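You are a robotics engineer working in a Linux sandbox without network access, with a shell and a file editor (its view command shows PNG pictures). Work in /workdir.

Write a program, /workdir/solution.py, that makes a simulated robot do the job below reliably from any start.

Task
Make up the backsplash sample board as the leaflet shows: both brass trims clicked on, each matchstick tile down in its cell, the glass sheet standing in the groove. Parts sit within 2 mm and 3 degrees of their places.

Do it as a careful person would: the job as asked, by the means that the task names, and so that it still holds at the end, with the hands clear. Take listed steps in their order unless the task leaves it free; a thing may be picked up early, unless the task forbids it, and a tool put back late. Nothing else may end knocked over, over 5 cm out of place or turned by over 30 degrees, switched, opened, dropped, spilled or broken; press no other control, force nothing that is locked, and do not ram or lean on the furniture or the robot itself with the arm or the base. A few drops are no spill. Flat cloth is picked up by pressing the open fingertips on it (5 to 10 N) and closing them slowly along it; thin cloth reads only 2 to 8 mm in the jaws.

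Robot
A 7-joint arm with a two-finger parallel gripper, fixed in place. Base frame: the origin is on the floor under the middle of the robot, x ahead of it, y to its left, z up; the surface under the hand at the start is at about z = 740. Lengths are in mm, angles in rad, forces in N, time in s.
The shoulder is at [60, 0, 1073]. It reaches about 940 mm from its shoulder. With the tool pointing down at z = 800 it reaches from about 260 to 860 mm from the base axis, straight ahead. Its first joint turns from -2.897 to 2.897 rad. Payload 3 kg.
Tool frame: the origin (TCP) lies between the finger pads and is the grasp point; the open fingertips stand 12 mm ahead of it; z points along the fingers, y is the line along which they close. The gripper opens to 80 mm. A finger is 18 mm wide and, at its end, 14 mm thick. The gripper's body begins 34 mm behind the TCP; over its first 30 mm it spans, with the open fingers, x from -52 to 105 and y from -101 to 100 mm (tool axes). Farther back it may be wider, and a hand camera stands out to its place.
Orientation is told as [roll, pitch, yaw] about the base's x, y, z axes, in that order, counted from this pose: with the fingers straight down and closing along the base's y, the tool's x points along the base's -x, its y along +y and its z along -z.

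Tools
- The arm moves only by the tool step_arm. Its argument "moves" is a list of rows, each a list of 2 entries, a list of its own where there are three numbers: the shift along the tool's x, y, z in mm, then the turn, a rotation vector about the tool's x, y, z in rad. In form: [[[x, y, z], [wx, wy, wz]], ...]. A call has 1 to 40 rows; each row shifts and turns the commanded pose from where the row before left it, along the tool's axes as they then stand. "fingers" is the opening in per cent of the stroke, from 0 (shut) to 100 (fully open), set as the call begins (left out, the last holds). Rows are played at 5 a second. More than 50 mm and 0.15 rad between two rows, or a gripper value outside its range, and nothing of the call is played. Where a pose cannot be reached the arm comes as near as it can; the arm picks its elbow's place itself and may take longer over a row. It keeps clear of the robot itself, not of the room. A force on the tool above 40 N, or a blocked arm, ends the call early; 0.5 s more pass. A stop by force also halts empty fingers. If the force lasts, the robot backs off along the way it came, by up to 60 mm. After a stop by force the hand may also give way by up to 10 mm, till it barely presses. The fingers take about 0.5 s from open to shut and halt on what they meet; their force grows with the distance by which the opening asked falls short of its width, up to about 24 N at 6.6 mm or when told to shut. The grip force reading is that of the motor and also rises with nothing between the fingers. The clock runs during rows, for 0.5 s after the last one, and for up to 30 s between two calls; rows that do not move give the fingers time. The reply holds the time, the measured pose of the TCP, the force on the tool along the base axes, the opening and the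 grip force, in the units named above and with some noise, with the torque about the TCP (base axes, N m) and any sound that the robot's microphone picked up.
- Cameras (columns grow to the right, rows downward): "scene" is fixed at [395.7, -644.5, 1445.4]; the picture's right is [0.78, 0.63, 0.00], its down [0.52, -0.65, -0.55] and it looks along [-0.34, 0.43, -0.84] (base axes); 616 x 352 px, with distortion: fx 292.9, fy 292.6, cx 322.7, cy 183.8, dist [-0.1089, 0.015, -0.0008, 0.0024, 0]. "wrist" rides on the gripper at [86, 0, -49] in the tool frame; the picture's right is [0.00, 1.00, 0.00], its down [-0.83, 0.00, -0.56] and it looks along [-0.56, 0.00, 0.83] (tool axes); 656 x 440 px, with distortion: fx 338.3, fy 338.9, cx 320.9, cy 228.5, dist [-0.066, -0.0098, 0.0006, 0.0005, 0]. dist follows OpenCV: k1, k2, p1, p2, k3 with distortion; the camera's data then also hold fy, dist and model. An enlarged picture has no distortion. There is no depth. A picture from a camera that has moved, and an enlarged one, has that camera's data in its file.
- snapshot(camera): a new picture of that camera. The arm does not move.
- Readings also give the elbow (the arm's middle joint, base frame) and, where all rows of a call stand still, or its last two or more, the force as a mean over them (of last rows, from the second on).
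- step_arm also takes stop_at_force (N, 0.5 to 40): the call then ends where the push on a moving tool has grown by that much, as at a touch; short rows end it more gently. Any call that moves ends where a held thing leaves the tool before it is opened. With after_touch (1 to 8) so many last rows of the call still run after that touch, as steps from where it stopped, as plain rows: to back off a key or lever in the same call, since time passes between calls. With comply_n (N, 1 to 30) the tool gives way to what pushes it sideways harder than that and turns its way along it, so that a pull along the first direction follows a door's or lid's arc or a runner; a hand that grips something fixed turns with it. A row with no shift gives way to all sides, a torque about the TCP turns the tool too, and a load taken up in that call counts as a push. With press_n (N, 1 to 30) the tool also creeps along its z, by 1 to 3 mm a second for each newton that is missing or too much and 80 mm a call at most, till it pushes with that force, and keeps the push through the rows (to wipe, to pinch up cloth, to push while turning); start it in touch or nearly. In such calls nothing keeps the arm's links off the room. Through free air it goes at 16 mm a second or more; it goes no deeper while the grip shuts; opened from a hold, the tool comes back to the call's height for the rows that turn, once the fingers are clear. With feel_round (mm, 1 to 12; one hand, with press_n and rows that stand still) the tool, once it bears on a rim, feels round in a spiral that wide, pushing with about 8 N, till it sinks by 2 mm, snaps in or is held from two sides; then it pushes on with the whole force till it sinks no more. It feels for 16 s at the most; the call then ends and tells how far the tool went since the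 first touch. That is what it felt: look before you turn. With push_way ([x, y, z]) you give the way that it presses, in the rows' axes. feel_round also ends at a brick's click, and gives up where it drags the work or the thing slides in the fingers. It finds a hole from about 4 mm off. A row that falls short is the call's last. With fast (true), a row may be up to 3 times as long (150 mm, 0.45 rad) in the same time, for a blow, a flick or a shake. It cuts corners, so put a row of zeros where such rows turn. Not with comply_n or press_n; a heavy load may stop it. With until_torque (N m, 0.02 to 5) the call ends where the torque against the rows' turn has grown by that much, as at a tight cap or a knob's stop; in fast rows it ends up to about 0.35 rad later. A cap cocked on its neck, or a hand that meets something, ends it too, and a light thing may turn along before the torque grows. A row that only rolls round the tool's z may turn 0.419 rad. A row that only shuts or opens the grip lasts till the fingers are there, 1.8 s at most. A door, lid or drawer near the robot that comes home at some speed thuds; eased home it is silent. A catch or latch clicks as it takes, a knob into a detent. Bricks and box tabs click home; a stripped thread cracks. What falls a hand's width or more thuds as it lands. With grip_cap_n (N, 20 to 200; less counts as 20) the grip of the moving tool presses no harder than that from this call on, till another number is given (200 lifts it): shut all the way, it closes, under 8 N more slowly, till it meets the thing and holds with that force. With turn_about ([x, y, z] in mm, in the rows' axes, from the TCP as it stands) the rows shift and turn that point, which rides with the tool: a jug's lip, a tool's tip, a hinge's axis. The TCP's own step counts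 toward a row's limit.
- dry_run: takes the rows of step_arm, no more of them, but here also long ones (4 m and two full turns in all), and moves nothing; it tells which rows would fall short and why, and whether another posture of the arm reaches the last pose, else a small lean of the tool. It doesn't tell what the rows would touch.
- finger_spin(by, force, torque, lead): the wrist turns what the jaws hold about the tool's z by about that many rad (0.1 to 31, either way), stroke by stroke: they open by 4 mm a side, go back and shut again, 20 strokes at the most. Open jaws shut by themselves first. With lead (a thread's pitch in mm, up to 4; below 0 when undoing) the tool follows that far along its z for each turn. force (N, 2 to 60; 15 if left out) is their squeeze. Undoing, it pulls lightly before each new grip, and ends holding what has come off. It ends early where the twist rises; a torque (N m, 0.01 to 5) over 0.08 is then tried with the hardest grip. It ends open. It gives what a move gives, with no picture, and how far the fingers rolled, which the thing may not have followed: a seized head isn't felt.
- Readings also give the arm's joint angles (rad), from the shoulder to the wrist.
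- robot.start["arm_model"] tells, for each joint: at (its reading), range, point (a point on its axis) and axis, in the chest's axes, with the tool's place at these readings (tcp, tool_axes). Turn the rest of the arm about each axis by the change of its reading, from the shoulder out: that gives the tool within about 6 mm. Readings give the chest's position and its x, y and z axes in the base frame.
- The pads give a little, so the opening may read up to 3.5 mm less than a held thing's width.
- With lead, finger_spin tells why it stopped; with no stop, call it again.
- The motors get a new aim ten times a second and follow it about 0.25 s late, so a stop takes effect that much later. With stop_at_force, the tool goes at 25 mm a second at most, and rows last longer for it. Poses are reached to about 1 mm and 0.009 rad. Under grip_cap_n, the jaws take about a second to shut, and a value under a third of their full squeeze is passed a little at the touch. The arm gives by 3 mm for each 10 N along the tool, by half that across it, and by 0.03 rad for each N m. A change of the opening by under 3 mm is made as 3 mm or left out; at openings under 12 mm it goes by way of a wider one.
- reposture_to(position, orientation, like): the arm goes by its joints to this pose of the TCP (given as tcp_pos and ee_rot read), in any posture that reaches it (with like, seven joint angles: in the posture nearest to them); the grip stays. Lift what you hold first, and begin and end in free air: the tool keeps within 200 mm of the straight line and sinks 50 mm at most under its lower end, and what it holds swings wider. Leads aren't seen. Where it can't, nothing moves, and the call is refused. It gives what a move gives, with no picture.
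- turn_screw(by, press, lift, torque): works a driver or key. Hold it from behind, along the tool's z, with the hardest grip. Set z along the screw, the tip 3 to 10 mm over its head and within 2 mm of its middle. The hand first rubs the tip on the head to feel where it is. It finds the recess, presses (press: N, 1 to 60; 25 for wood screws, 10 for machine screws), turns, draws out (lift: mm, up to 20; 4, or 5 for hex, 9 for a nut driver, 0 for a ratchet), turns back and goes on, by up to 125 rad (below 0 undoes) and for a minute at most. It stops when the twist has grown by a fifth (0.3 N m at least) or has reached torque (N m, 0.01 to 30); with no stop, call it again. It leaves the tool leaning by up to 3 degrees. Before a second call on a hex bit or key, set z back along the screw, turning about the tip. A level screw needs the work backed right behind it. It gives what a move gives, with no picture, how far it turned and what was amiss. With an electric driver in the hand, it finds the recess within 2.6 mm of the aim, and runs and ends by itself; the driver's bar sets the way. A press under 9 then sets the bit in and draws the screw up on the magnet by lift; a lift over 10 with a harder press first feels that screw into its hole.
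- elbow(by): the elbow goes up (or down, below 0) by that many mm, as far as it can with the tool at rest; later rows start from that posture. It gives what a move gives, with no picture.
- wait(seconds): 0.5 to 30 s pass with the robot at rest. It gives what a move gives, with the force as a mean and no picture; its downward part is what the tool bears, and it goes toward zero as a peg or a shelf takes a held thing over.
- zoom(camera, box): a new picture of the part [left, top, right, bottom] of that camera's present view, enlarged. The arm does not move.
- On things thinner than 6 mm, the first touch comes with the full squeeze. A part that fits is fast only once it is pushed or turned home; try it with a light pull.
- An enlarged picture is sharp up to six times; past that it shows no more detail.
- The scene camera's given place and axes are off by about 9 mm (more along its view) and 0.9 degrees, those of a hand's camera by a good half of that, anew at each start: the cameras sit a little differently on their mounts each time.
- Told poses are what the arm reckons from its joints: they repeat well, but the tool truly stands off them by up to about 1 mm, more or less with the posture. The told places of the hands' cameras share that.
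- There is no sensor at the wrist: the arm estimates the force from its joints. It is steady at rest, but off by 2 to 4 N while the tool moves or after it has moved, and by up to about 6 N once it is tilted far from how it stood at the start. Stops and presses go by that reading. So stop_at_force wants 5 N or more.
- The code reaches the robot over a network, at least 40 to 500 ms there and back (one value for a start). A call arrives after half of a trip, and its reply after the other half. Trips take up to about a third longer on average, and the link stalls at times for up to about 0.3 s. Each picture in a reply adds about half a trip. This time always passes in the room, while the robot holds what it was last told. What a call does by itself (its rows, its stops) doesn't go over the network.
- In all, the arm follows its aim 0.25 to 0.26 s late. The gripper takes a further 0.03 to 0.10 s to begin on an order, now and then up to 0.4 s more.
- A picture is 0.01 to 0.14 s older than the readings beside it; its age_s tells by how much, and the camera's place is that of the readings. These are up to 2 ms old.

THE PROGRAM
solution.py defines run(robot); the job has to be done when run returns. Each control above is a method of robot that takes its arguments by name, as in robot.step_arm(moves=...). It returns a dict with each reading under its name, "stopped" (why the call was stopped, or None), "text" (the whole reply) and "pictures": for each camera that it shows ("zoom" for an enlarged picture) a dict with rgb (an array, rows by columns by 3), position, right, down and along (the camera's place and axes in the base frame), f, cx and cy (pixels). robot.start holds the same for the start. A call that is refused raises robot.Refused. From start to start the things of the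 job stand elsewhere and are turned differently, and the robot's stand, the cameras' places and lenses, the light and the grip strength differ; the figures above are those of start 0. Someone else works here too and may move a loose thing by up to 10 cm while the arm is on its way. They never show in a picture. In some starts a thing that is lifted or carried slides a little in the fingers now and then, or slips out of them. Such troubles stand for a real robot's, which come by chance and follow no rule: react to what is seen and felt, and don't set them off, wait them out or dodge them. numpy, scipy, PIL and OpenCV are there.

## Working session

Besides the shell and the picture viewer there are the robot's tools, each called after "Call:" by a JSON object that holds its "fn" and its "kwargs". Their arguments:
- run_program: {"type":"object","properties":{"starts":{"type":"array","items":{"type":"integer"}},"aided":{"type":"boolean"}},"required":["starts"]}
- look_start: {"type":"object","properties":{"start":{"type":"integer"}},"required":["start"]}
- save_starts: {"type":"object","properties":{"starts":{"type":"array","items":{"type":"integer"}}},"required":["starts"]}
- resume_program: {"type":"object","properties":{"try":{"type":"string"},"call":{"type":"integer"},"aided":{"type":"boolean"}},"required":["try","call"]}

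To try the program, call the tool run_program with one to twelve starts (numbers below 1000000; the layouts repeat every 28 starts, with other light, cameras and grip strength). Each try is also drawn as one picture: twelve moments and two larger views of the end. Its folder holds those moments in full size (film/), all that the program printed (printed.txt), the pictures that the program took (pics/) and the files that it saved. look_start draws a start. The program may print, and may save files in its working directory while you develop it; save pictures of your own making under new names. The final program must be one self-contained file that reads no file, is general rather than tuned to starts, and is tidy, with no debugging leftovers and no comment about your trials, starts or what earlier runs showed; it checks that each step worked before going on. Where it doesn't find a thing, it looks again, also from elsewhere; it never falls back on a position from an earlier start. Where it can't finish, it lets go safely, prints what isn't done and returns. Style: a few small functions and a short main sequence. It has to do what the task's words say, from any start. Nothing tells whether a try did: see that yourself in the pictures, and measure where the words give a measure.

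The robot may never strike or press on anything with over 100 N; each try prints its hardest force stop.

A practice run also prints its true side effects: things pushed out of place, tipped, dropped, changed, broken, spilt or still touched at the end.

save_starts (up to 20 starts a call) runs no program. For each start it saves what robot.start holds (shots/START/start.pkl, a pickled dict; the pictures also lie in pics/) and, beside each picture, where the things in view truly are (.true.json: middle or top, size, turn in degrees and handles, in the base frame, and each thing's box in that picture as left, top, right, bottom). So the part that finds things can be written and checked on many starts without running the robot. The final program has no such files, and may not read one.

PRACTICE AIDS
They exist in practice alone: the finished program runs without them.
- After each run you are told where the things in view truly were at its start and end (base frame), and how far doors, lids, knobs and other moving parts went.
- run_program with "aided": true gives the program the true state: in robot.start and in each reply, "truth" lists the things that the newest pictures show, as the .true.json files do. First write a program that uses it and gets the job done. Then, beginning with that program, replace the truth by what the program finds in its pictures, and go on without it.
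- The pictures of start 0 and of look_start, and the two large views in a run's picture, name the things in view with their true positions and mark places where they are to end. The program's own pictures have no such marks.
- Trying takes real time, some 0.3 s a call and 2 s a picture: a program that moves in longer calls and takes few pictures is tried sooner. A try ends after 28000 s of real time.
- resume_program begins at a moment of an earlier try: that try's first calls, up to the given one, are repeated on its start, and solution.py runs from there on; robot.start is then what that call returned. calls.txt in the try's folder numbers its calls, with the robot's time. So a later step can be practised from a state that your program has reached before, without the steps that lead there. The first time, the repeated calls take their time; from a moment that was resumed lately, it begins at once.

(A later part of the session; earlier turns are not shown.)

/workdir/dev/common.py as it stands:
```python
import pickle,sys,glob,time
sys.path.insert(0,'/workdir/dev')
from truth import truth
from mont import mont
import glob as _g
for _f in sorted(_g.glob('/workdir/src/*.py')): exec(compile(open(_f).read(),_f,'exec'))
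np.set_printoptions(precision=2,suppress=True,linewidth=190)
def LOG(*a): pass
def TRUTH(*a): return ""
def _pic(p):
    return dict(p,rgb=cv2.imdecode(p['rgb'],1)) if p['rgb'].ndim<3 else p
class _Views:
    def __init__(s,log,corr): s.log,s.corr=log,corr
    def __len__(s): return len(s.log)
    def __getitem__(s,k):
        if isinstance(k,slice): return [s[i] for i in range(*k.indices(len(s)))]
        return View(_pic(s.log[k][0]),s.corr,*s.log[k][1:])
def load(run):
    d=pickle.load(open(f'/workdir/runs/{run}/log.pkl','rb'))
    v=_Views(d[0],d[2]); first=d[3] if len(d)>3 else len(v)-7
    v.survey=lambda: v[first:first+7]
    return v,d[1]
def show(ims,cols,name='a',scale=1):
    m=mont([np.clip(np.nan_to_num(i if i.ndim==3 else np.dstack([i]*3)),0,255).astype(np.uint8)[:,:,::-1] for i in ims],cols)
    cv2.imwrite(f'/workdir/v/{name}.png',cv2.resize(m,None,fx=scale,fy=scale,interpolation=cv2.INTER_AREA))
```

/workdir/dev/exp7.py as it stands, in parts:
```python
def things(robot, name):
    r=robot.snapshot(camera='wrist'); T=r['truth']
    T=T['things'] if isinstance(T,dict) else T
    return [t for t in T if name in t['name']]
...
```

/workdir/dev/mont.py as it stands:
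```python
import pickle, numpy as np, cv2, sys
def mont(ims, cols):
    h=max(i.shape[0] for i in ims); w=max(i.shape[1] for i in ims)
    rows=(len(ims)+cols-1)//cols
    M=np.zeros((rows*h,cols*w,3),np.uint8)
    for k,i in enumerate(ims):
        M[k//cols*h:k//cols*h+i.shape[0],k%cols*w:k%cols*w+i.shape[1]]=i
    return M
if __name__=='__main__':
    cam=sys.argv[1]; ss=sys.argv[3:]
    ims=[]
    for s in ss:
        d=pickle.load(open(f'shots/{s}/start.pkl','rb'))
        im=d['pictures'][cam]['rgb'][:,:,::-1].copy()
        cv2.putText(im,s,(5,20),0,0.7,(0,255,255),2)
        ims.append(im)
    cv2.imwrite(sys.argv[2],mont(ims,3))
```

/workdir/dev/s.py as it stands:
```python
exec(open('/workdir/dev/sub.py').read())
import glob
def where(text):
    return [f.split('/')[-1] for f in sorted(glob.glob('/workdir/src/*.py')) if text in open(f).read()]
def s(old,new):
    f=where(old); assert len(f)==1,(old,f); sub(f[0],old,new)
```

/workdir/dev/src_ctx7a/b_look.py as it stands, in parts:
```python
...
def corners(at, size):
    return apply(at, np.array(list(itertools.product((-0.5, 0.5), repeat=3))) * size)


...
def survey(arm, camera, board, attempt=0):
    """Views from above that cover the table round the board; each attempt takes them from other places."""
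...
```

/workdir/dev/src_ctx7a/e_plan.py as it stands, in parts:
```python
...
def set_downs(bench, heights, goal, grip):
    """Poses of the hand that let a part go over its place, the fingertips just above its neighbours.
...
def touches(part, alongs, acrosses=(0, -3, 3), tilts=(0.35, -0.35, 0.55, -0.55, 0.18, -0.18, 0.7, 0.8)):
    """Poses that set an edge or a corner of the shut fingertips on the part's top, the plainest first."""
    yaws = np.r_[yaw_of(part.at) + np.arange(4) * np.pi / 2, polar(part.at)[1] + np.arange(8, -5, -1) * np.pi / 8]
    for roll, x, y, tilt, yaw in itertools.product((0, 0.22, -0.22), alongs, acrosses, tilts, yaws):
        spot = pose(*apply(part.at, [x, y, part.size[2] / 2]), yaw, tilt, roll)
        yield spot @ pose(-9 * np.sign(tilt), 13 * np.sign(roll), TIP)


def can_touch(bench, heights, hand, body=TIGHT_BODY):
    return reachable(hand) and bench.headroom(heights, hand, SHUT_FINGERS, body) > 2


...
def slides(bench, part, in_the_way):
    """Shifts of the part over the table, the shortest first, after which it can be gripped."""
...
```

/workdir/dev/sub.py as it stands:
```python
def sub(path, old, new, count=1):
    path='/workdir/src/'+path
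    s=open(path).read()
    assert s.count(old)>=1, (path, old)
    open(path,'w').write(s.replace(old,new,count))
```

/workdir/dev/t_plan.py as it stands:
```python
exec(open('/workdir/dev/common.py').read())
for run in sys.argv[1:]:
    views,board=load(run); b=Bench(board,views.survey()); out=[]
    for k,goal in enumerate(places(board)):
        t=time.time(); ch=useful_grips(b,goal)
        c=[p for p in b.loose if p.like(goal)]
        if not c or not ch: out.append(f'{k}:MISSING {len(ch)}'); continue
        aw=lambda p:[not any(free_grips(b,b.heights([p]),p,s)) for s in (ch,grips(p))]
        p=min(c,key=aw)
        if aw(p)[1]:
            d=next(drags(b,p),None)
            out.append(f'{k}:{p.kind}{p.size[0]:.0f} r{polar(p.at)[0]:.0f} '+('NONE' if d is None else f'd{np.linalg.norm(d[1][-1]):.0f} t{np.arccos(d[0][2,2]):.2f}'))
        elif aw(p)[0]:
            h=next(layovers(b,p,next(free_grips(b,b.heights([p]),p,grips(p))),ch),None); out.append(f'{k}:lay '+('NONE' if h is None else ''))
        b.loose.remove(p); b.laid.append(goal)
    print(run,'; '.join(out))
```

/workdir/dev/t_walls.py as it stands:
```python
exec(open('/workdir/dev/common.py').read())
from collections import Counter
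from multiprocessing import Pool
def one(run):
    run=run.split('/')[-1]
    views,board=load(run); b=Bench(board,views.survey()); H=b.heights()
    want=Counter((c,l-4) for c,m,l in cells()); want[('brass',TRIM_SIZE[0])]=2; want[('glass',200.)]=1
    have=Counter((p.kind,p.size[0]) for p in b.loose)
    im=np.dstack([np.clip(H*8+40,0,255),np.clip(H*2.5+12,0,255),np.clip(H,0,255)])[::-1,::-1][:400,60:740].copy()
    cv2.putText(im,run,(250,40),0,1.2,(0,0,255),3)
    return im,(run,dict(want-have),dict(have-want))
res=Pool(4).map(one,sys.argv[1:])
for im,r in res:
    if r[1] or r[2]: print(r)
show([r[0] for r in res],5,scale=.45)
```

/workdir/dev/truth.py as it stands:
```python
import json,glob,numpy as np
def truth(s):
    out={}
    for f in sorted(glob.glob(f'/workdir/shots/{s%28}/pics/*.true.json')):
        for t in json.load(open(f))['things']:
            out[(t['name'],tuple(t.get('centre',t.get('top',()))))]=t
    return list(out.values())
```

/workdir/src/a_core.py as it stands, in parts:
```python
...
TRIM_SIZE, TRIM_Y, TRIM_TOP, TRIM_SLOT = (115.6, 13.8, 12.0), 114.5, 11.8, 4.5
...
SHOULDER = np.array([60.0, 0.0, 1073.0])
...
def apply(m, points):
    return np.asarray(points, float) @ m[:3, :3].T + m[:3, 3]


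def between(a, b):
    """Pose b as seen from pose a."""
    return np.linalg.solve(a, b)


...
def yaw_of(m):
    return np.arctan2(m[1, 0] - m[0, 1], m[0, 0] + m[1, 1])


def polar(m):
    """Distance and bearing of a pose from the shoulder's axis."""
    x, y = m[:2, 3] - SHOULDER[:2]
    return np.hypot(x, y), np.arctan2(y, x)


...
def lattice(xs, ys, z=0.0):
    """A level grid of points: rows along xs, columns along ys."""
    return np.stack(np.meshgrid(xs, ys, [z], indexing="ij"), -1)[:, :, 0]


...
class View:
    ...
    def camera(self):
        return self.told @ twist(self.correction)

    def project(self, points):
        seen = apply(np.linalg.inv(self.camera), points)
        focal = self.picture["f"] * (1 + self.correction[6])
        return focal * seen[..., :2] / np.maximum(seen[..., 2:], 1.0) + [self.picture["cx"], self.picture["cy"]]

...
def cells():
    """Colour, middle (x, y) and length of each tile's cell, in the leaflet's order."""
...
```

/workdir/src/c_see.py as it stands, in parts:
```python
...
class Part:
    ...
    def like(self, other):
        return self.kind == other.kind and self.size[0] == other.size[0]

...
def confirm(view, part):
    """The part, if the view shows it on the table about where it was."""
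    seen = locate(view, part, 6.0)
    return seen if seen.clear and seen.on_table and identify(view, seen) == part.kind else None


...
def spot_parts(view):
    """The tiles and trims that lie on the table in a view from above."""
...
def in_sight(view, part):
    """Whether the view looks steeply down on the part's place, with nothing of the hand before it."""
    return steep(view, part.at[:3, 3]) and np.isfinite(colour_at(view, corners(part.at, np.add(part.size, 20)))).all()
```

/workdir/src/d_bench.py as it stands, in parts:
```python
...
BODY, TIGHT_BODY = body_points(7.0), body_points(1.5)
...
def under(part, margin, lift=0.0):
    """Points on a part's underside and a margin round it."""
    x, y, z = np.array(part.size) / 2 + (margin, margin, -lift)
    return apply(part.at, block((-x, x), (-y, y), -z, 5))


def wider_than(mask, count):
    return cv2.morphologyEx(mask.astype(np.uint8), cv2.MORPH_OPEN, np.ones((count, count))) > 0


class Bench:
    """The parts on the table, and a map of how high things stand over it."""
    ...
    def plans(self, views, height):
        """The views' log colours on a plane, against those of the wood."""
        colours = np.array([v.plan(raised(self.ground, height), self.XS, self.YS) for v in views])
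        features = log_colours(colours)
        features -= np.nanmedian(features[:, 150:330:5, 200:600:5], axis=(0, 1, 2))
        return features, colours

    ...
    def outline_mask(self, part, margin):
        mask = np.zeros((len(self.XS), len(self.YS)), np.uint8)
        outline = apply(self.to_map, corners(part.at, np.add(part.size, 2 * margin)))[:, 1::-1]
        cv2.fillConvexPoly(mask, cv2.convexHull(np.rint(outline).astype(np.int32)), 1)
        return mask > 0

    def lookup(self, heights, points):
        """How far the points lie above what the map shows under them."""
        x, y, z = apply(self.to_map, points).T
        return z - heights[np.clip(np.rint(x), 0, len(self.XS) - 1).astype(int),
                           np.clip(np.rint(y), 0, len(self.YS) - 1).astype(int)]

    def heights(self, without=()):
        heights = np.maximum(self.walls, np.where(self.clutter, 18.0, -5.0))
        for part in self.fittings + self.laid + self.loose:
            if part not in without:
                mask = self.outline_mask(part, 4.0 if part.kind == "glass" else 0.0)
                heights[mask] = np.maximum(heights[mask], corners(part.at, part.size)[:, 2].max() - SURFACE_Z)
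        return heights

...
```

View /workdir/runs/041_start42/film.png

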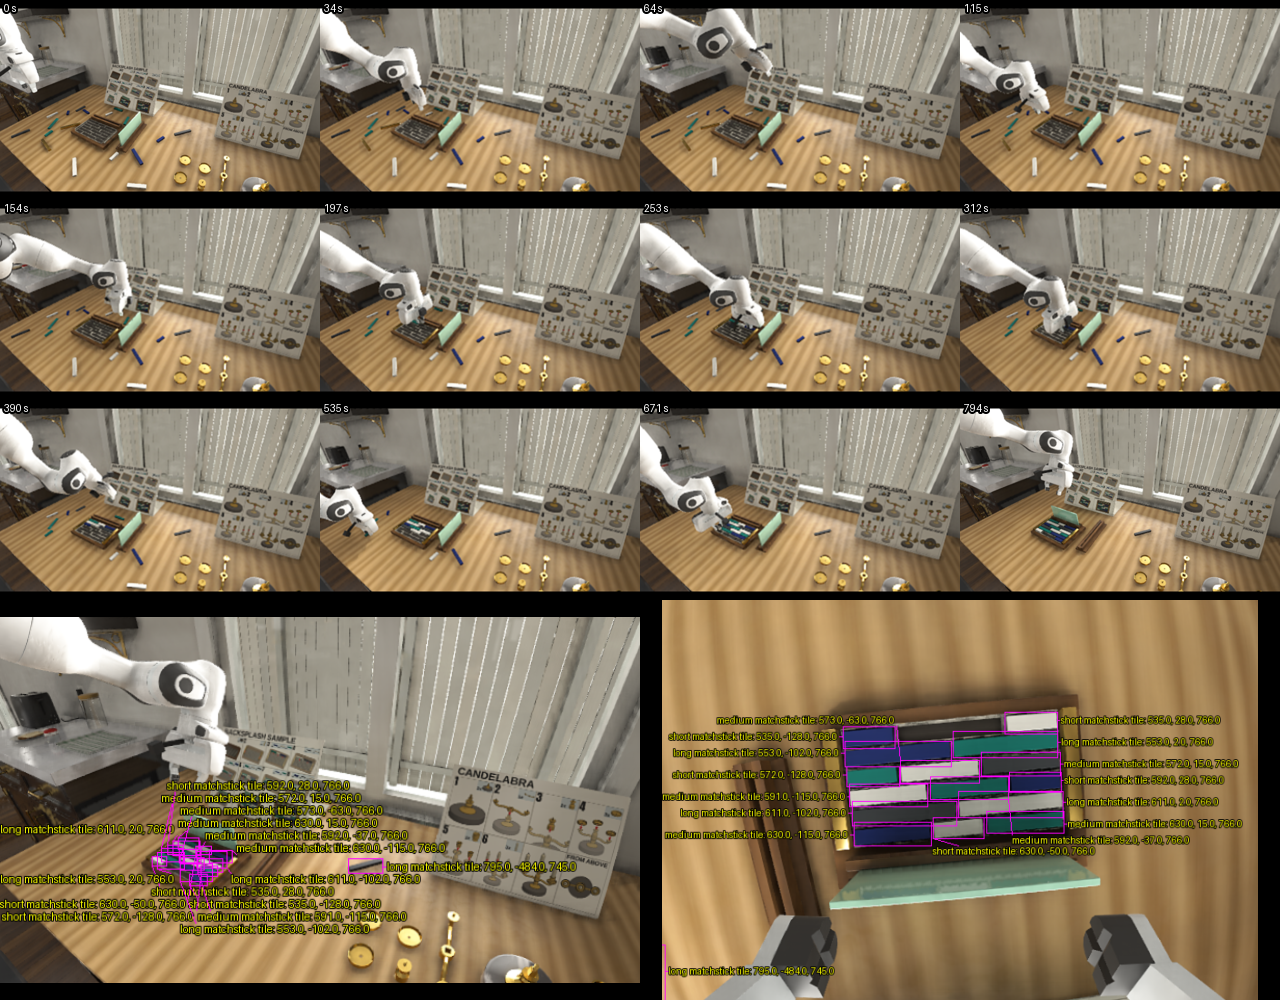

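```bash
cd /workdir; cat > /tmp/t.py <<'EOF'
exec(open('/workdir/dev/common.py').read())
views,board=load('041_start42'); ims=[]
b=Bench(board,views.survey())
print([(p.kind,p.size,p.at[:2,3],p.share) for p in b.loose if p.kind=='grey'])
for k in range(len(views)):
    v=views[k]
    if v.picture['f']<400 and k>6:
        for p in spot_parts(v):
            if p.at[1,3]>500:
                print(k,p.kind,p.size,p.at[:3,3],p.share)
                im=v.rgb.copy(); cv2.polylines(im,[cv2.convexHull(v.project(corners(p.at,np.add(p.size,10))).astype(np.int32))],True,(255,0,0),1); ims.append(cv2.resize(im,(656,440)))
H=b.heights(); ims.append(cv2.resize(np.dstack([np.clip(H*8+40,0,255),np.clip(H*2.5+12,0,255),np.clip(H,0,255)])[::-1,::-1],(656,440)))
show(ims,2)
EOF
python /tmp/t.py; python dev/ev.py 041_start682521:4 041_start83157:13 041_start42:8 30 | cut -c1-200;  grep "limit at 40" runs/041_start83157/log.txt | cut -c1-300
```

```text
[('grey', (74.0, 15.0, 10.0), array([708.71, 254.01]), np.float64(1.0)), ('grey', (100.0, 15.0, 10.0), array([350.78, 369.94]), np.float64(1.0)), ('grey', (100.0, 15.0, 10.0), array([ 796.41, -483.55]), np.float64(1.0)), ('grey', (100.0, 10.0, 15.0), array([499.3 , 600.43]), np.float64(0.9545454545454546))]
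10 grey (100.0, 10.0, 15.0) [499.3  600.43 747.5 ] 0.9545454545454546
041_start682521 ===== 4 blue 74.0 call 104
grip [443.31 669.95] 771.85 [0. 0.] 15.0 29.0 turn -0.45
v31 hover blue [ 0.83 -0.29 0.06] 1.0 0
gripped 15.0 13.8 42.7 -0.4
v32 in hand [ -0.36 0.31 -12.13] [-0.36 0.31 0.86] 0.98 0.77 0.82
TROUBLE there is no room to set it down t: 188.9 | tcp_pos: [444.2, 671.4, 757.9] | ee_rot: [0.002, 0.002, 0.609] | force: [-2.3, -1.2, 0.6] | mean force: [-2.25, -1.46, 
grip [444.15 670.18] 772.47 [8. 0.] 15.0 22.0 turn -0.44
v33 hover blue [-1.17 0.35 -0.07] 1.0 1
gripped 15.0 13.8 43.4 -0.6
v34 in hand [ -7.47 0.24 -12.7 ] [0.53 0.24 0.1 ] 1.0 0.91 0.98
TROUBLE there is no room to set it down t: 199.9 | tcp_pos: [449.1, 675.1, 758.0] | ee_rot: [0.002, 0.002, 0.601] | force: [-1.9, 1.0, 1.7] | mean force: [-1.93, 1.16, 1.
grip [442.99 669.81] 771.57 [0. 0.] 15.0 29.0 turn -0.45
v35 hover blue [0.27 1.22 0.03] 1.0 2
gripped 15.0 13.8 43.5 -0.5
v36 in hand [ -0.05 0.33 -12.48] [-0.05 0.33 0.43] 0.98 0.89 1.0
TROUBLE there is no room to set it down t: 210.7 | tcp_pos: [443.1, 671.5, 757.8] | ee_rot: [0.002, 0.002, 0.609] | force: [-1.3, -2.9, 2.1] | mean force: [-1.47, -2.99, 
grip [442.52 670.96] 772.34 [8. 0.] 15.0 22.0 turn -0.45
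v37 hover blue [0.53 0.16 0.21] 1.0 3
gripped 15.0 13.8 42.6 -0.28
v38 in hand [ -8.13 0.37 -13.3 ] [-0.13 0.37 -0.18] 1.0 0.82 1.0
v39 in hand [ -8.24 0.32 -13.18] [-0.1 -0.04 0.12] 0.98 0.86 0.98
down [0.08 0.44 0.37] 791.0 [-1.0, -1.6, 1.5] False
pressed 0.57 [-1.4, -1.3, 1.8] 2 tilt 0.0
v40 laid [ 0.07 0.05 -0.13] 1.0 [ 0.17 1.16 -0. ]
041_start83157 ===== 13 teal 100.0 call 300
grip [486.45 276.91] 508.47 [0. 0.] 15.0 29.0 turn 0.97
v75 hover teal [ 0.05 -0.62 0.85] 1.0 0
gripped 15.0 14.2 32.2 -1.7
v76 in hand [ 0.42 0.02 -9.44] [ 0.42 0.02 -0.74] 1.0 0.75 1.0
v77 in hand [ 0.18 0.05 -9.26] [-0.24 0.03 0.18] 1.0 0.74 1.0
down [-0.01 -0.05 -0.72] 784.0 [-0.9, -0.3, 1.7] False
 EVENT 312 636.3 None stopped in row 1: the force on the tool passed its limit at 40 N (the readings are from after the stop); the commanded pose is now the measured one 
pressed -0.02 [-0.3, -0.6, 1.0] 2 tilt 0.0
v78 laid [-0.37 -0.24 -0.5 ] 1.0 [0.17 1.46 1. ]
041_start42 ===== 8 teal 74.0 call 173
slide [825.96 -4.32 765.28] 765.97 by [-73.52 -73.56 -1.2 ] turn 3.14 tilt 0.55 refused 0
touched True 0.06 [-0.77 -0.04 -0.06] [-1.7, -0.2, 0.9]
slid [1.2, 3.2, 4.8] None
v45 fallen? 0.01 [77.73 16.47 22. ] 0.43
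grip [750.41 -75.32] 694.51 [0. 0.] 15.0 29.0 turn 1.62
v46 hover teal [-0.17 0.58 0.16] 1.0 0
gripped 15.0 14.1 38.0 -0.84
v47 in hand [ -0.87 -0.11 -10.16] [-0.87 -0.11 -0.6 ] 1.0 0.76 0.76
v48 in hand [ -1. -0.13 -10. ] [-0.13 -0.01 0.17] 1.0 0.76 1.0
down [-0.01 0.81 -0.91] 784.0 [-0.1, 0.9, 0.1] False
 EVENT 195 410.5 None stopped in row 1: the force on the tool passed its limit at 40 N (the readings are from after the stop); the commanded pose is now the measured one 
pressed -0.11 [0.1, -0.2, -0.6] 2 tilt 0.0
v49 laid [-0.11 -0.06 0.1 ] 1.0 [0.23 1.27 0.88]
  EVENT 312 636.3 None stopped in row 1: the force on the tool passed its limit at 40 N (the readings are from after the stop); the commanded pose is now the measured one [553.4, 0.6, 783.4] 21.2Traceback (most recent call last):
  File "/tmp/t.py", line 8, in <module>
    for p in spot_parts(v):
             ~~~~~~~~~~^^^
  File "/workdir/src/c_see.py", line 147, in spot_parts
    difference = stand_out(view.plan(pose(z=SURFACE_Z + 6), xs, ys), step)
  File "/workdir/src/c_see.py", line 73, in stand_out
    return features - (cv2.medianBlur(coded, int(35 / step) * 2 + 1) - 128.0) / gains
                       ~~~~~~~~~~~~~~^^^^^^^^^^^^^^^^^^^^^^^^^^^^^^^
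cv2.error: OpenCV(4.12.0) /io/opencv/modules/imgproc/src/median_blur.simd.hpp:242: error: (-215:Assertion failed) k < 16 in function 'medianBlur_8u_O1'
```

View /workdir/v/a.png

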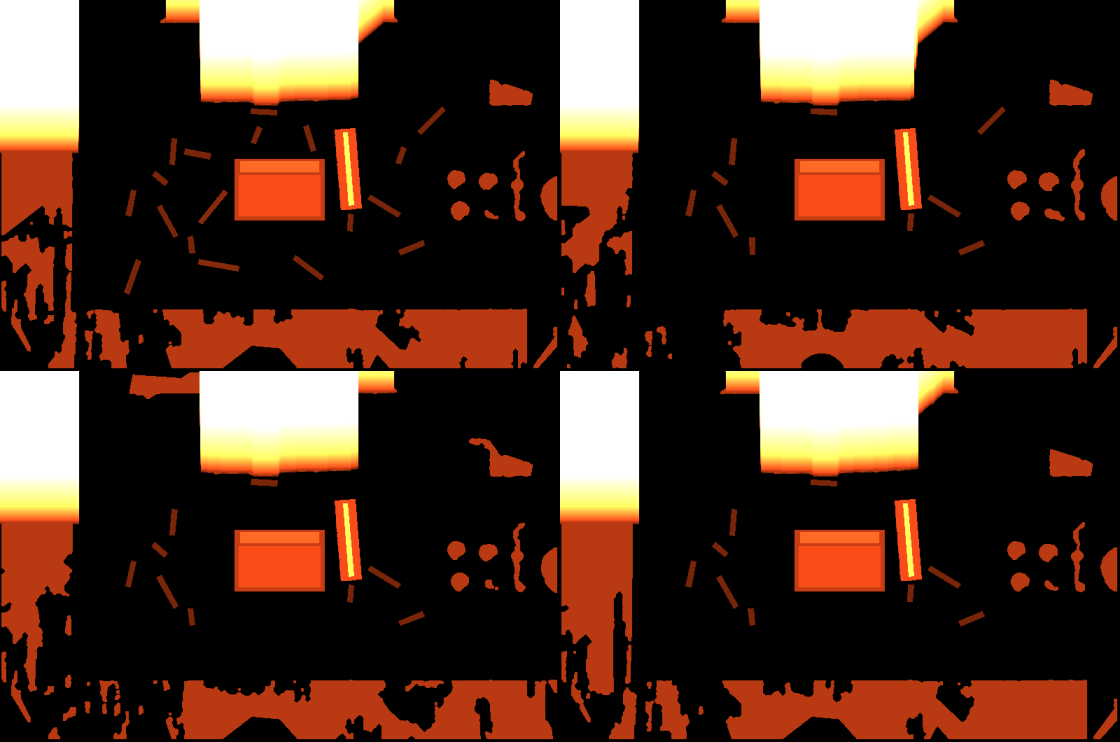

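```bash
cd /workdir; sed -i "s/for k in range(len(views)):/for k in range(7,15):/" /tmp/t.py; python /tmp/t.py
```

```text
[('grey', (74.0, 15.0, 10.0), array([708.71, 254.01]), np.float64(1.0)), ('grey', (100.0, 15.0, 10.0), array([350.78, 369.94]), np.float64(1.0)), ('grey', (100.0, 15.0, 10.0), array([ 796.41, -483.55]), np.float64(1.0)), ('grey', (100.0, 10.0, 15.0), array([499.3 , 600.43]), np.float64(0.9545454545454546))]
10 grey (100.0, 10.0, 15.0) [499.3  600.43 747.5 ] 0.9545454545454546
```

View /workdir/v/a.png

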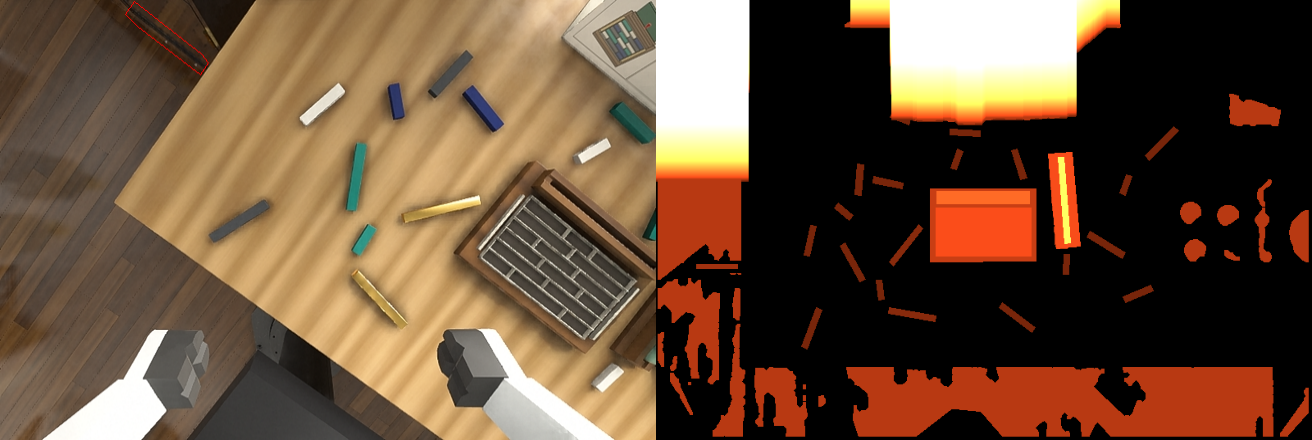

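```bash
cd /workdir; cat > /tmp/p4.py <<'EOF'
exec(open('/workdir/dev/s.py').read())
s('''def wider_than(mask, count):
    return cv2.morphologyEx(mask.astype(np.uint8), cv2.MORPH_OPEN, np.ones((count, count))) > 0
''','''def wider_than(mask, count):
    return cv2.morphologyEx(mask.astype(np.uint8), cv2.MORPH_OPEN, np.ones((count, count))) > 0


def hull_of_largest(mask):
    contours = cv2.findContours(mask.astype(np.uint8), cv2.RETR_EXTERNAL, cv2.CHAIN_APPROX_SIMPLE)[0]
    return cv2.fillConvexPoly(np.zeros(mask.shape, np.uint8), cv2.convexHull(max(contours, key=cv2.contourArea)), 1) > 0
''')
s('''        """Note the heights of the leaflets, which lean back from their front edges, and mark the lesser things."""
        features, colours = self.plans(views, 0)
        features[colours[..., 0] > 245] = 0
        bright, blue, green = np.moveaxis(features, -1, 0)
''','''        """Mark the table's top and the lesser things on it. The leaflets lean back from their front
        edges, and other furniture may stand wherever the table ends away from the robot."""
        features, colours = self.plans(views, 0)
        features[colours[..., 0] > 245] = 0
        bright, blue, green = np.moveaxis(features, -1, 0)
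        wooden = (bright > -0.45) & (blue < 0.35)
        self.table = hull_of_largest(wider_than(wooden.sum(0) > 0.6 * np.isfinite(bright).sum(0), 15))
        distance = np.linalg.norm((apply(self.ground, lattice(self.XS, self.YS)) - SHOULDER)[..., :2], axis=2)
''')
s('''        self.clutter = wider_than(clutter, 4)
''','''        self.walls[~ndimage.binary_dilation(self.table, iterations=10) & (distance > 620)] = 290
        self.clutter = wider_than(clutter, 4) | ~self.table
''')
s('''self.views, self.walls, self.clutter = views, None, None''','''self.views, self.table, self.walls, self.clutter = views, None, None, None''')
s('''        heights[heights < 19] = 0
        for view in views:
            found = spot_parts(view) + [confirm(view, part) for part in small if in_sight(view, part)]
            seen += [part for part in found
                     if part and self.lookup(heights, np.linspace(part.at[:3, 3], view.camera[:3, 3], 200)[:70]).min() > 0]
''','''        heights[heights < 19] = 0
        for view in views:
            found = spot_parts(view) + [confirm(view, part) for part in small if in_sight(view, part)]
            seen += [part for part in found if part and self.table[self.outline_mask(part, 0.0)].any()
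                     and self.lookup(heights, np.linspace(part.at[:3, 3], view.camera[:3, 3], 200)[:70]).min() > 0]
''')
s('''def set_downs(bench, heights, goal, grip):
''','''def set_downs(bench, heights, goal, grip, longest_fall):
''')
s('''max(0.0, 0.6 - bench.lookup(''','''max(0.0, 1.1 - bench.lookup(''')
s('''if fall < 12 and reachable''','''if fall < longest_fall and reachable''')
s('''set_downs(bench, heights, goal, grip))]''','''set_downs(bench, heights, goal, grip, 12.5))]''')
s('''self.bench.heights([part]), goal, grip), default=None,''','''self.bench.heights([part]), goal, grip, 15.0), default=None,''')
s('''            return [part.clear, part.on_table] + awkward
''','''            return [part.clear, part.on_table, self.tries_at(part)] + awkward
''')
s('''        """A loose part for the place. One that is in doubt or astray on the board comes first, then
        one that can be gripped as it lies."""
''','''        """A loose part for the place. One that is in doubt or astray on the board comes first, then
        one that has not been missed yet, then one that can be gripped as it lies."""
''')
s('''    def find(self, goal, choices):
''','''    def tries_at(self, part):
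        return sum(np.linalg.norm(part.at[:2, 3] - spot) < 8 for spot in self.tried)

    def find(self, goal, choices):
''')
s('''self.misses = sum(np.linalg.norm(part.at[:2, 3] - spot) < 8 for spot in self.tried)''','''self.misses = self.tries_at(part)''')
EOF
python /tmp/p4.py; sed -i 's/\[:400,60:740\]//; s/scale=.45/scale=.38/; s/Pool(4)/Pool(2)/' dev/t_walls.py; OMP_NUM_THREADS=1 python dev/t_walls.py runs/041_start* runs/040_start* runs/034_start*
```

```text
('041_start159122', {}, {('grey', 74.0): 1})
('041_start234635', {}, {('brass', 115.6): 1})
('041_start42', {}, {('white', 48.0): 1})
('041_start83157', {('white', 100.0): 1}, {})
('040_start40', {}, {('brass', 115.6): 2})
('034_start30', {}, {('brass', 115.6): 2})
('034_start36', {}, {('brass', 115.6): 1})
('034_start37', {}, {('white', 48.0): 1})
```

View /workdir/v/a.png

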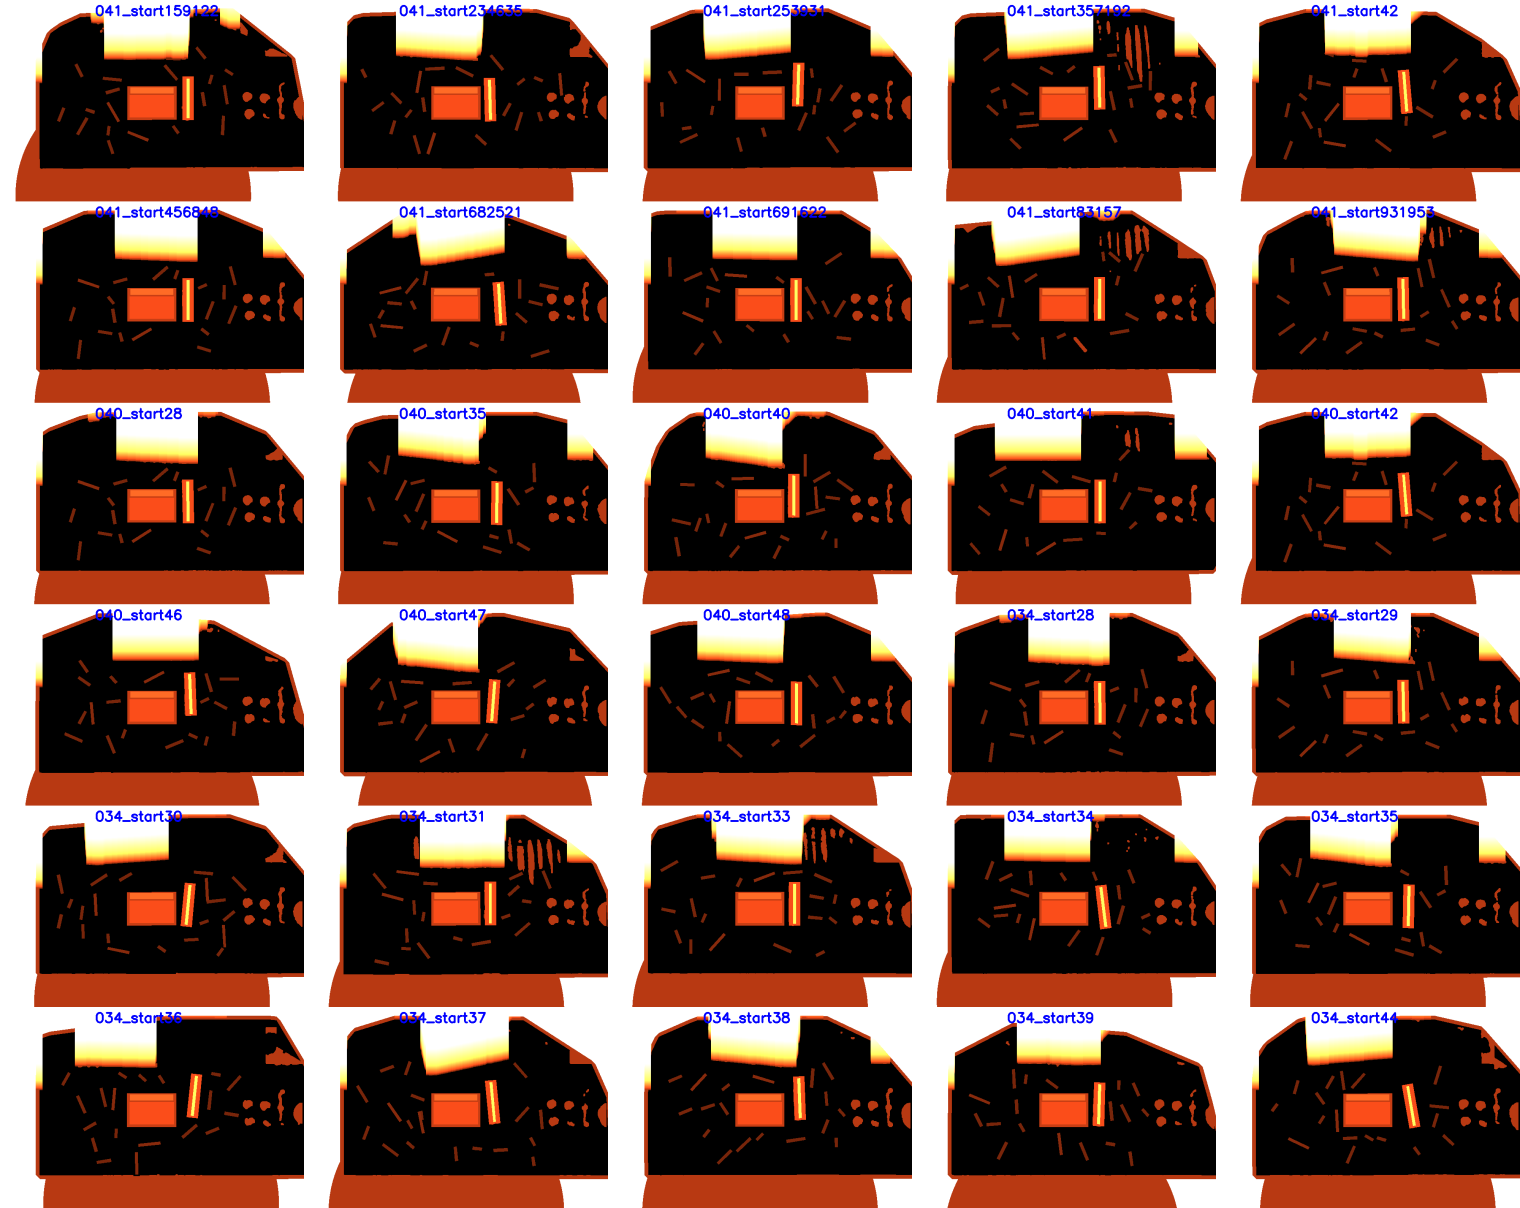

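```bash
cd /workdir; cat > dev/t_extra.py <<'EOF'
exec(open('/workdir/dev/common.py').read())
from collections import Counter
ims=[]
for run in sys.argv[1:]:
    views,board=load(run); vs=views.survey(); b=Bench(board,vs)
    want=Counter((c,l-4) for c,m,l in cells()); want[('brass',TRIM_SIZE[0])]=2; want[('glass',200.)]=1
    have=Counter((p.kind,p.size[0]) for p in b.loose)
    spots=[(v,p) for v in vs for p in spot_parts(v)]
    for p in b.loose:
        if (p.kind,p.size[0]) in have-want:
            n=[(v,q) for v,q in spots if q.like(p) and np.linalg.norm((q.at-p.at)[:2,3])<4]
            print(run,p.kind,p.size,p.at[:2,3],round(p.share,2),len(n))
            if len(n)<2 or p.share<.7:
                v=n[0][0]; im=v.rgb.copy(); cv2.polylines(im,[cv2.convexHull(v.project(corners(p.at,np.add(p.size,10))).astype(np.int32))],True,(255,0,0),1)
                c=np.clip(v.project(p.at[:3,3]).astype(int),[110,110],[546,330]); ims.append(cv2.resize(im[c[1]-110:c[1]+110,c[0]-110:c[0]+110],(300,300)))
show(ims,5)
EOF
python dev/t_extra.py 041_start159122 041_start234635 041_start42 040_start40 034_start30 034_start36 034_start37
```

```text
041_start159122 grey (74.0, 15.0, 10.0) [317.96 118.52] 1.0 1
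041_start159122 grey (74.0, 15.0, 10.0) [ 781.63 -213.68] 0.89 1
041_start234635 brass (115.6, 13.8, 12.0) [658.08 195.09] 1.0 3
041_start234635 brass (115.6, 13.8, 12.0) [334.85 128.86] 0.97 1
041_start234635 brass (115.6, 13.8, 12.0) [ 646.27 -551.33] 0.38 1
041_start42 white (48.0, 15.0, 10.0) [756.9   16.88] 1.0 5
041_start42 white (48.0, 15.0, 10.0) [ 504.45 -250.92] 1.0 3
041_start42 white (48.0, 15.0, 10.0) [855.99 153.43] 0.73 1
040_start40 brass (115.6, 13.8, 12.0) [742.59  87.83] 1.0 5
040_start40 brass (115.6, 13.8, 12.0) [443.94  23.05] 0.96 1
040_start40 brass (115.6, 13.8, 12.0) [ 640.44 -298.  ] 0.67 2
040_start40 brass (115.6, 13.8, 12.0) [ 810.73 -240.59] 0.62 1
034_start30 brass (115.6, 13.8, 12.0) [569.18 296.82] 1.0 3
034_start30 brass (115.6, 13.8, 12.0) [328.2  175.75] 1.0 1
034_start30 brass (115.6, 13.8, 12.0) [ 650.07 -290.12] 0.92 1
034_start30 brass (115.6, 13.8, 12.0) [ 402.73 -380.38] 0.56 1
034_start36 brass (115.6, 13.8, 12.0) [605.2 249.7] 1.0 3
034_start36 brass (115.6, 13.8, 12.0) [367.76  62.19] 1.0 1
034_start36 brass (115.6, 13.8, 12.0) [267.21 129.44] 0.68 1
034_start37 white (48.0, 15.0, 10.0) [ 395.49 -163.49] 1.0 3
034_start37 white (48.0, 15.0, 10.0) [ 327.81 -458.41] 1.0 2
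034_start37 white (48.0, 15.0, 10.0) [569.89 130.01] 1.0 1
```

View /workdir/v/a.png

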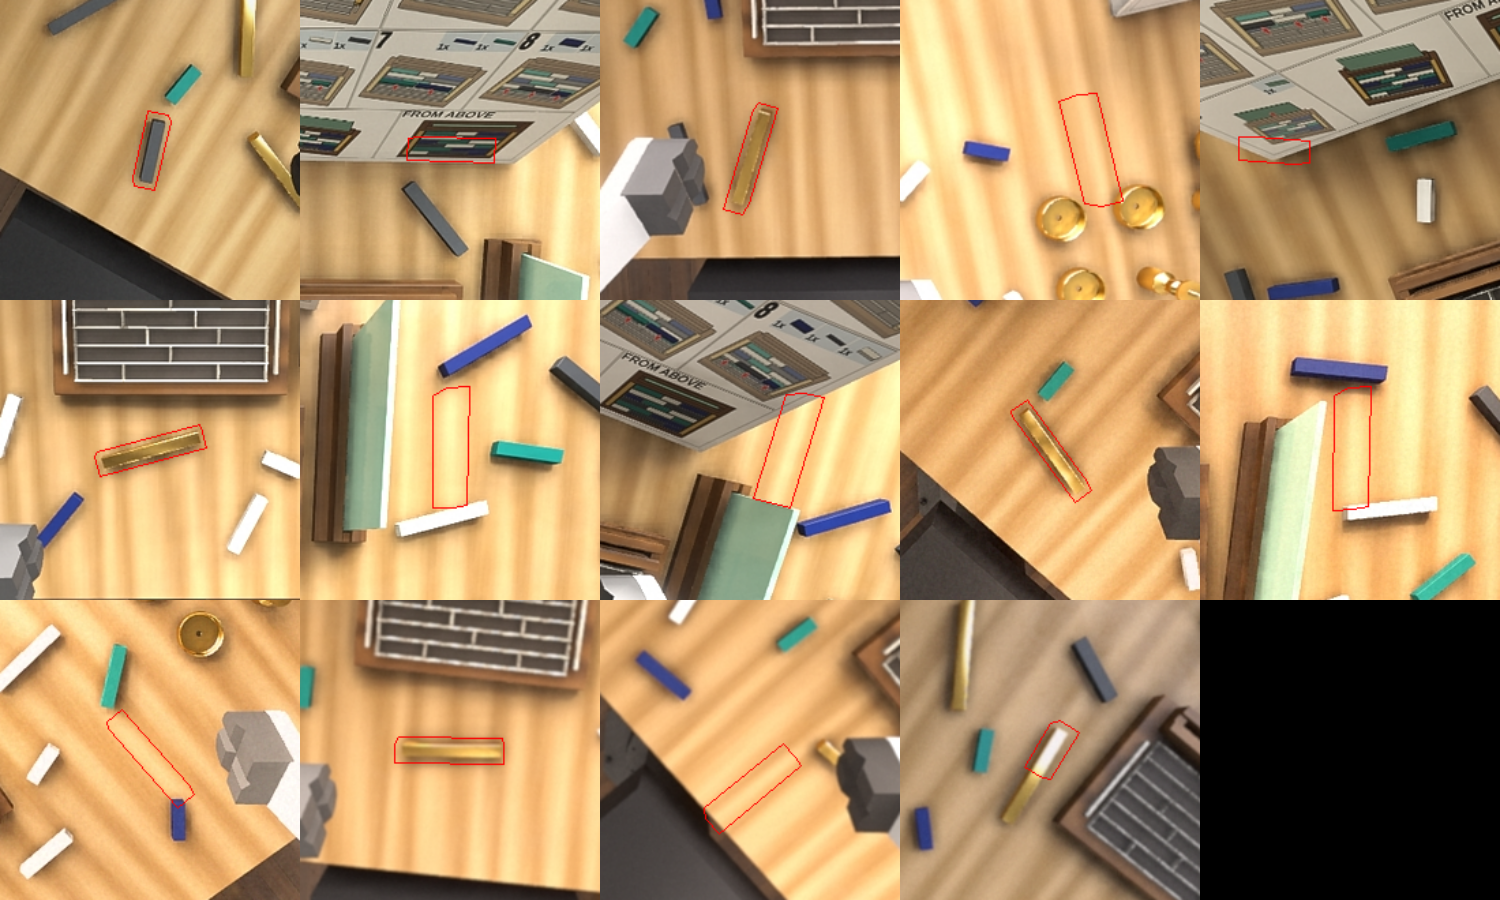

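```bash
cd /workdir; sed -i 's/drags(b,p)/drags(b,p,0)/; s/enumerate(places(board))/enumerate(b.goals)/' dev/t_plan.py; (OMP_NUM_THREADS=1 python dev/t_plan.py $(cd runs; ls -d 041_start* 033_start*) > /tmp/a.txt & OMP_NUM_THREADS=1 python dev/t_plan.py $(cd runs; ls -d 040_start* 034_start*) > /tmp/b.txt; wait); cat /tmp/a.txt /tmp/b.txt | wc -l; grep -E "NONE|MISSING" /tmp/a.txt /tmp/b.txt
```

```text
38
/tmp/a.txt:033_start45 4:blue74 r812 d40 t0.35; 11:white74 r825 NONE; 15:white48 r500 d24 t0.35; 16:grey100 r824 d48 t0.35
/tmp/a.txt:041_start83157 5:MISSING 56; 8:teal74 r848 d104 t0.55; 15:white48 r831 d120 t0.18; 16:grey100 r878 d104 t0.55; 17:blue48 r789 d48 t0.35
```

```bash
cd /workdir; cat > /tmp/p5.py <<'EOF'
exec(open('/workdir/dev/s.py').read())
s('''part for part in found if part and self.table[self.outline_mask(part, 0.0)].any()
''','''part for part in found if part and self.on_free_table(part)
''')
s('''    def spot_fallen(self, view, wanted, heights, seen):
''','''    def on_free_table(self, part):
        return np.mean(self.lookup(np.where(self.table, self.walls, 99.0), under(part, 0.0)) > 0) > 0.7

    def spot_fallen(self, view, wanted, heights, seen):
''')
EOF
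python /tmp/p5.py; cat > /tmp/t.py <<'EOF'
exec(open('/workdir/dev/common.py').read())
views,board=load('033_start45'); b=Bench(board,views.survey())
for g in b.goals[:11]:
    p=min([p for p in b.loose if p.like(g)],key=lambda p:polar(p.at)[0]); b.loose.remove(p); b.laid.append(g)
p=[p for p in b.loose if p.kind=='white' and p.size[0]==74][0]; print(p.at[:2,3],between(board,p.at)[:2,3],np.degrees(yaw_of(p.at)))
H=b.heights([p]); hands=[h for h in touches(p,(0,-29,29)) if can_touch(b,H,h,TIGHT_BODY)]; print(len(hands), len(list(slides(b,p,[]))))
H=b.heights()
show([np.dstack([np.clip(H*8+40,0,255),np.clip(H*2.5+12,0,255),np.clip(H,0,255)])[::-1,::-1]],1)
EOF
python /tmp/t.py; python dev/ev.py 033_start45:11 12
```

```text
[751.03 450.59] [ 217.82 -163.47] -75.37337328544483
21 6
033_start45 ===== 11 white 74.0 call 248
slide [753.87 452.15 763.81] 828.19 by [-13. 7.49 -1.2 ] turn 3.14 tilt 0.18 refused 0
touched False -4.0
v62 fallen? 0.0 [ 114.93 -102.18 3. ] 0.43
slide [767.8 427.28 763.81] 826.77 by [-12.99 7.5 -1.2 ] turn 3.18 tilt 0.18 refused 0
touched True 0.12
slid [0.8, 0.5, 4.8] None
v63 fallen? 0.0 [ 114.57 -102.75 3. ] 0.48
slide [735.11 488.23 764.73] 833.16 by [-25.93 15.09 -1.2 ] turn -0.03 tilt 0.35 refused 0
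touched True -0.12
slid [0.0, -0.7, 4.4] None
v64 fallen? 0.0 [ 99.86 -91.07 22. ] 0.75
```

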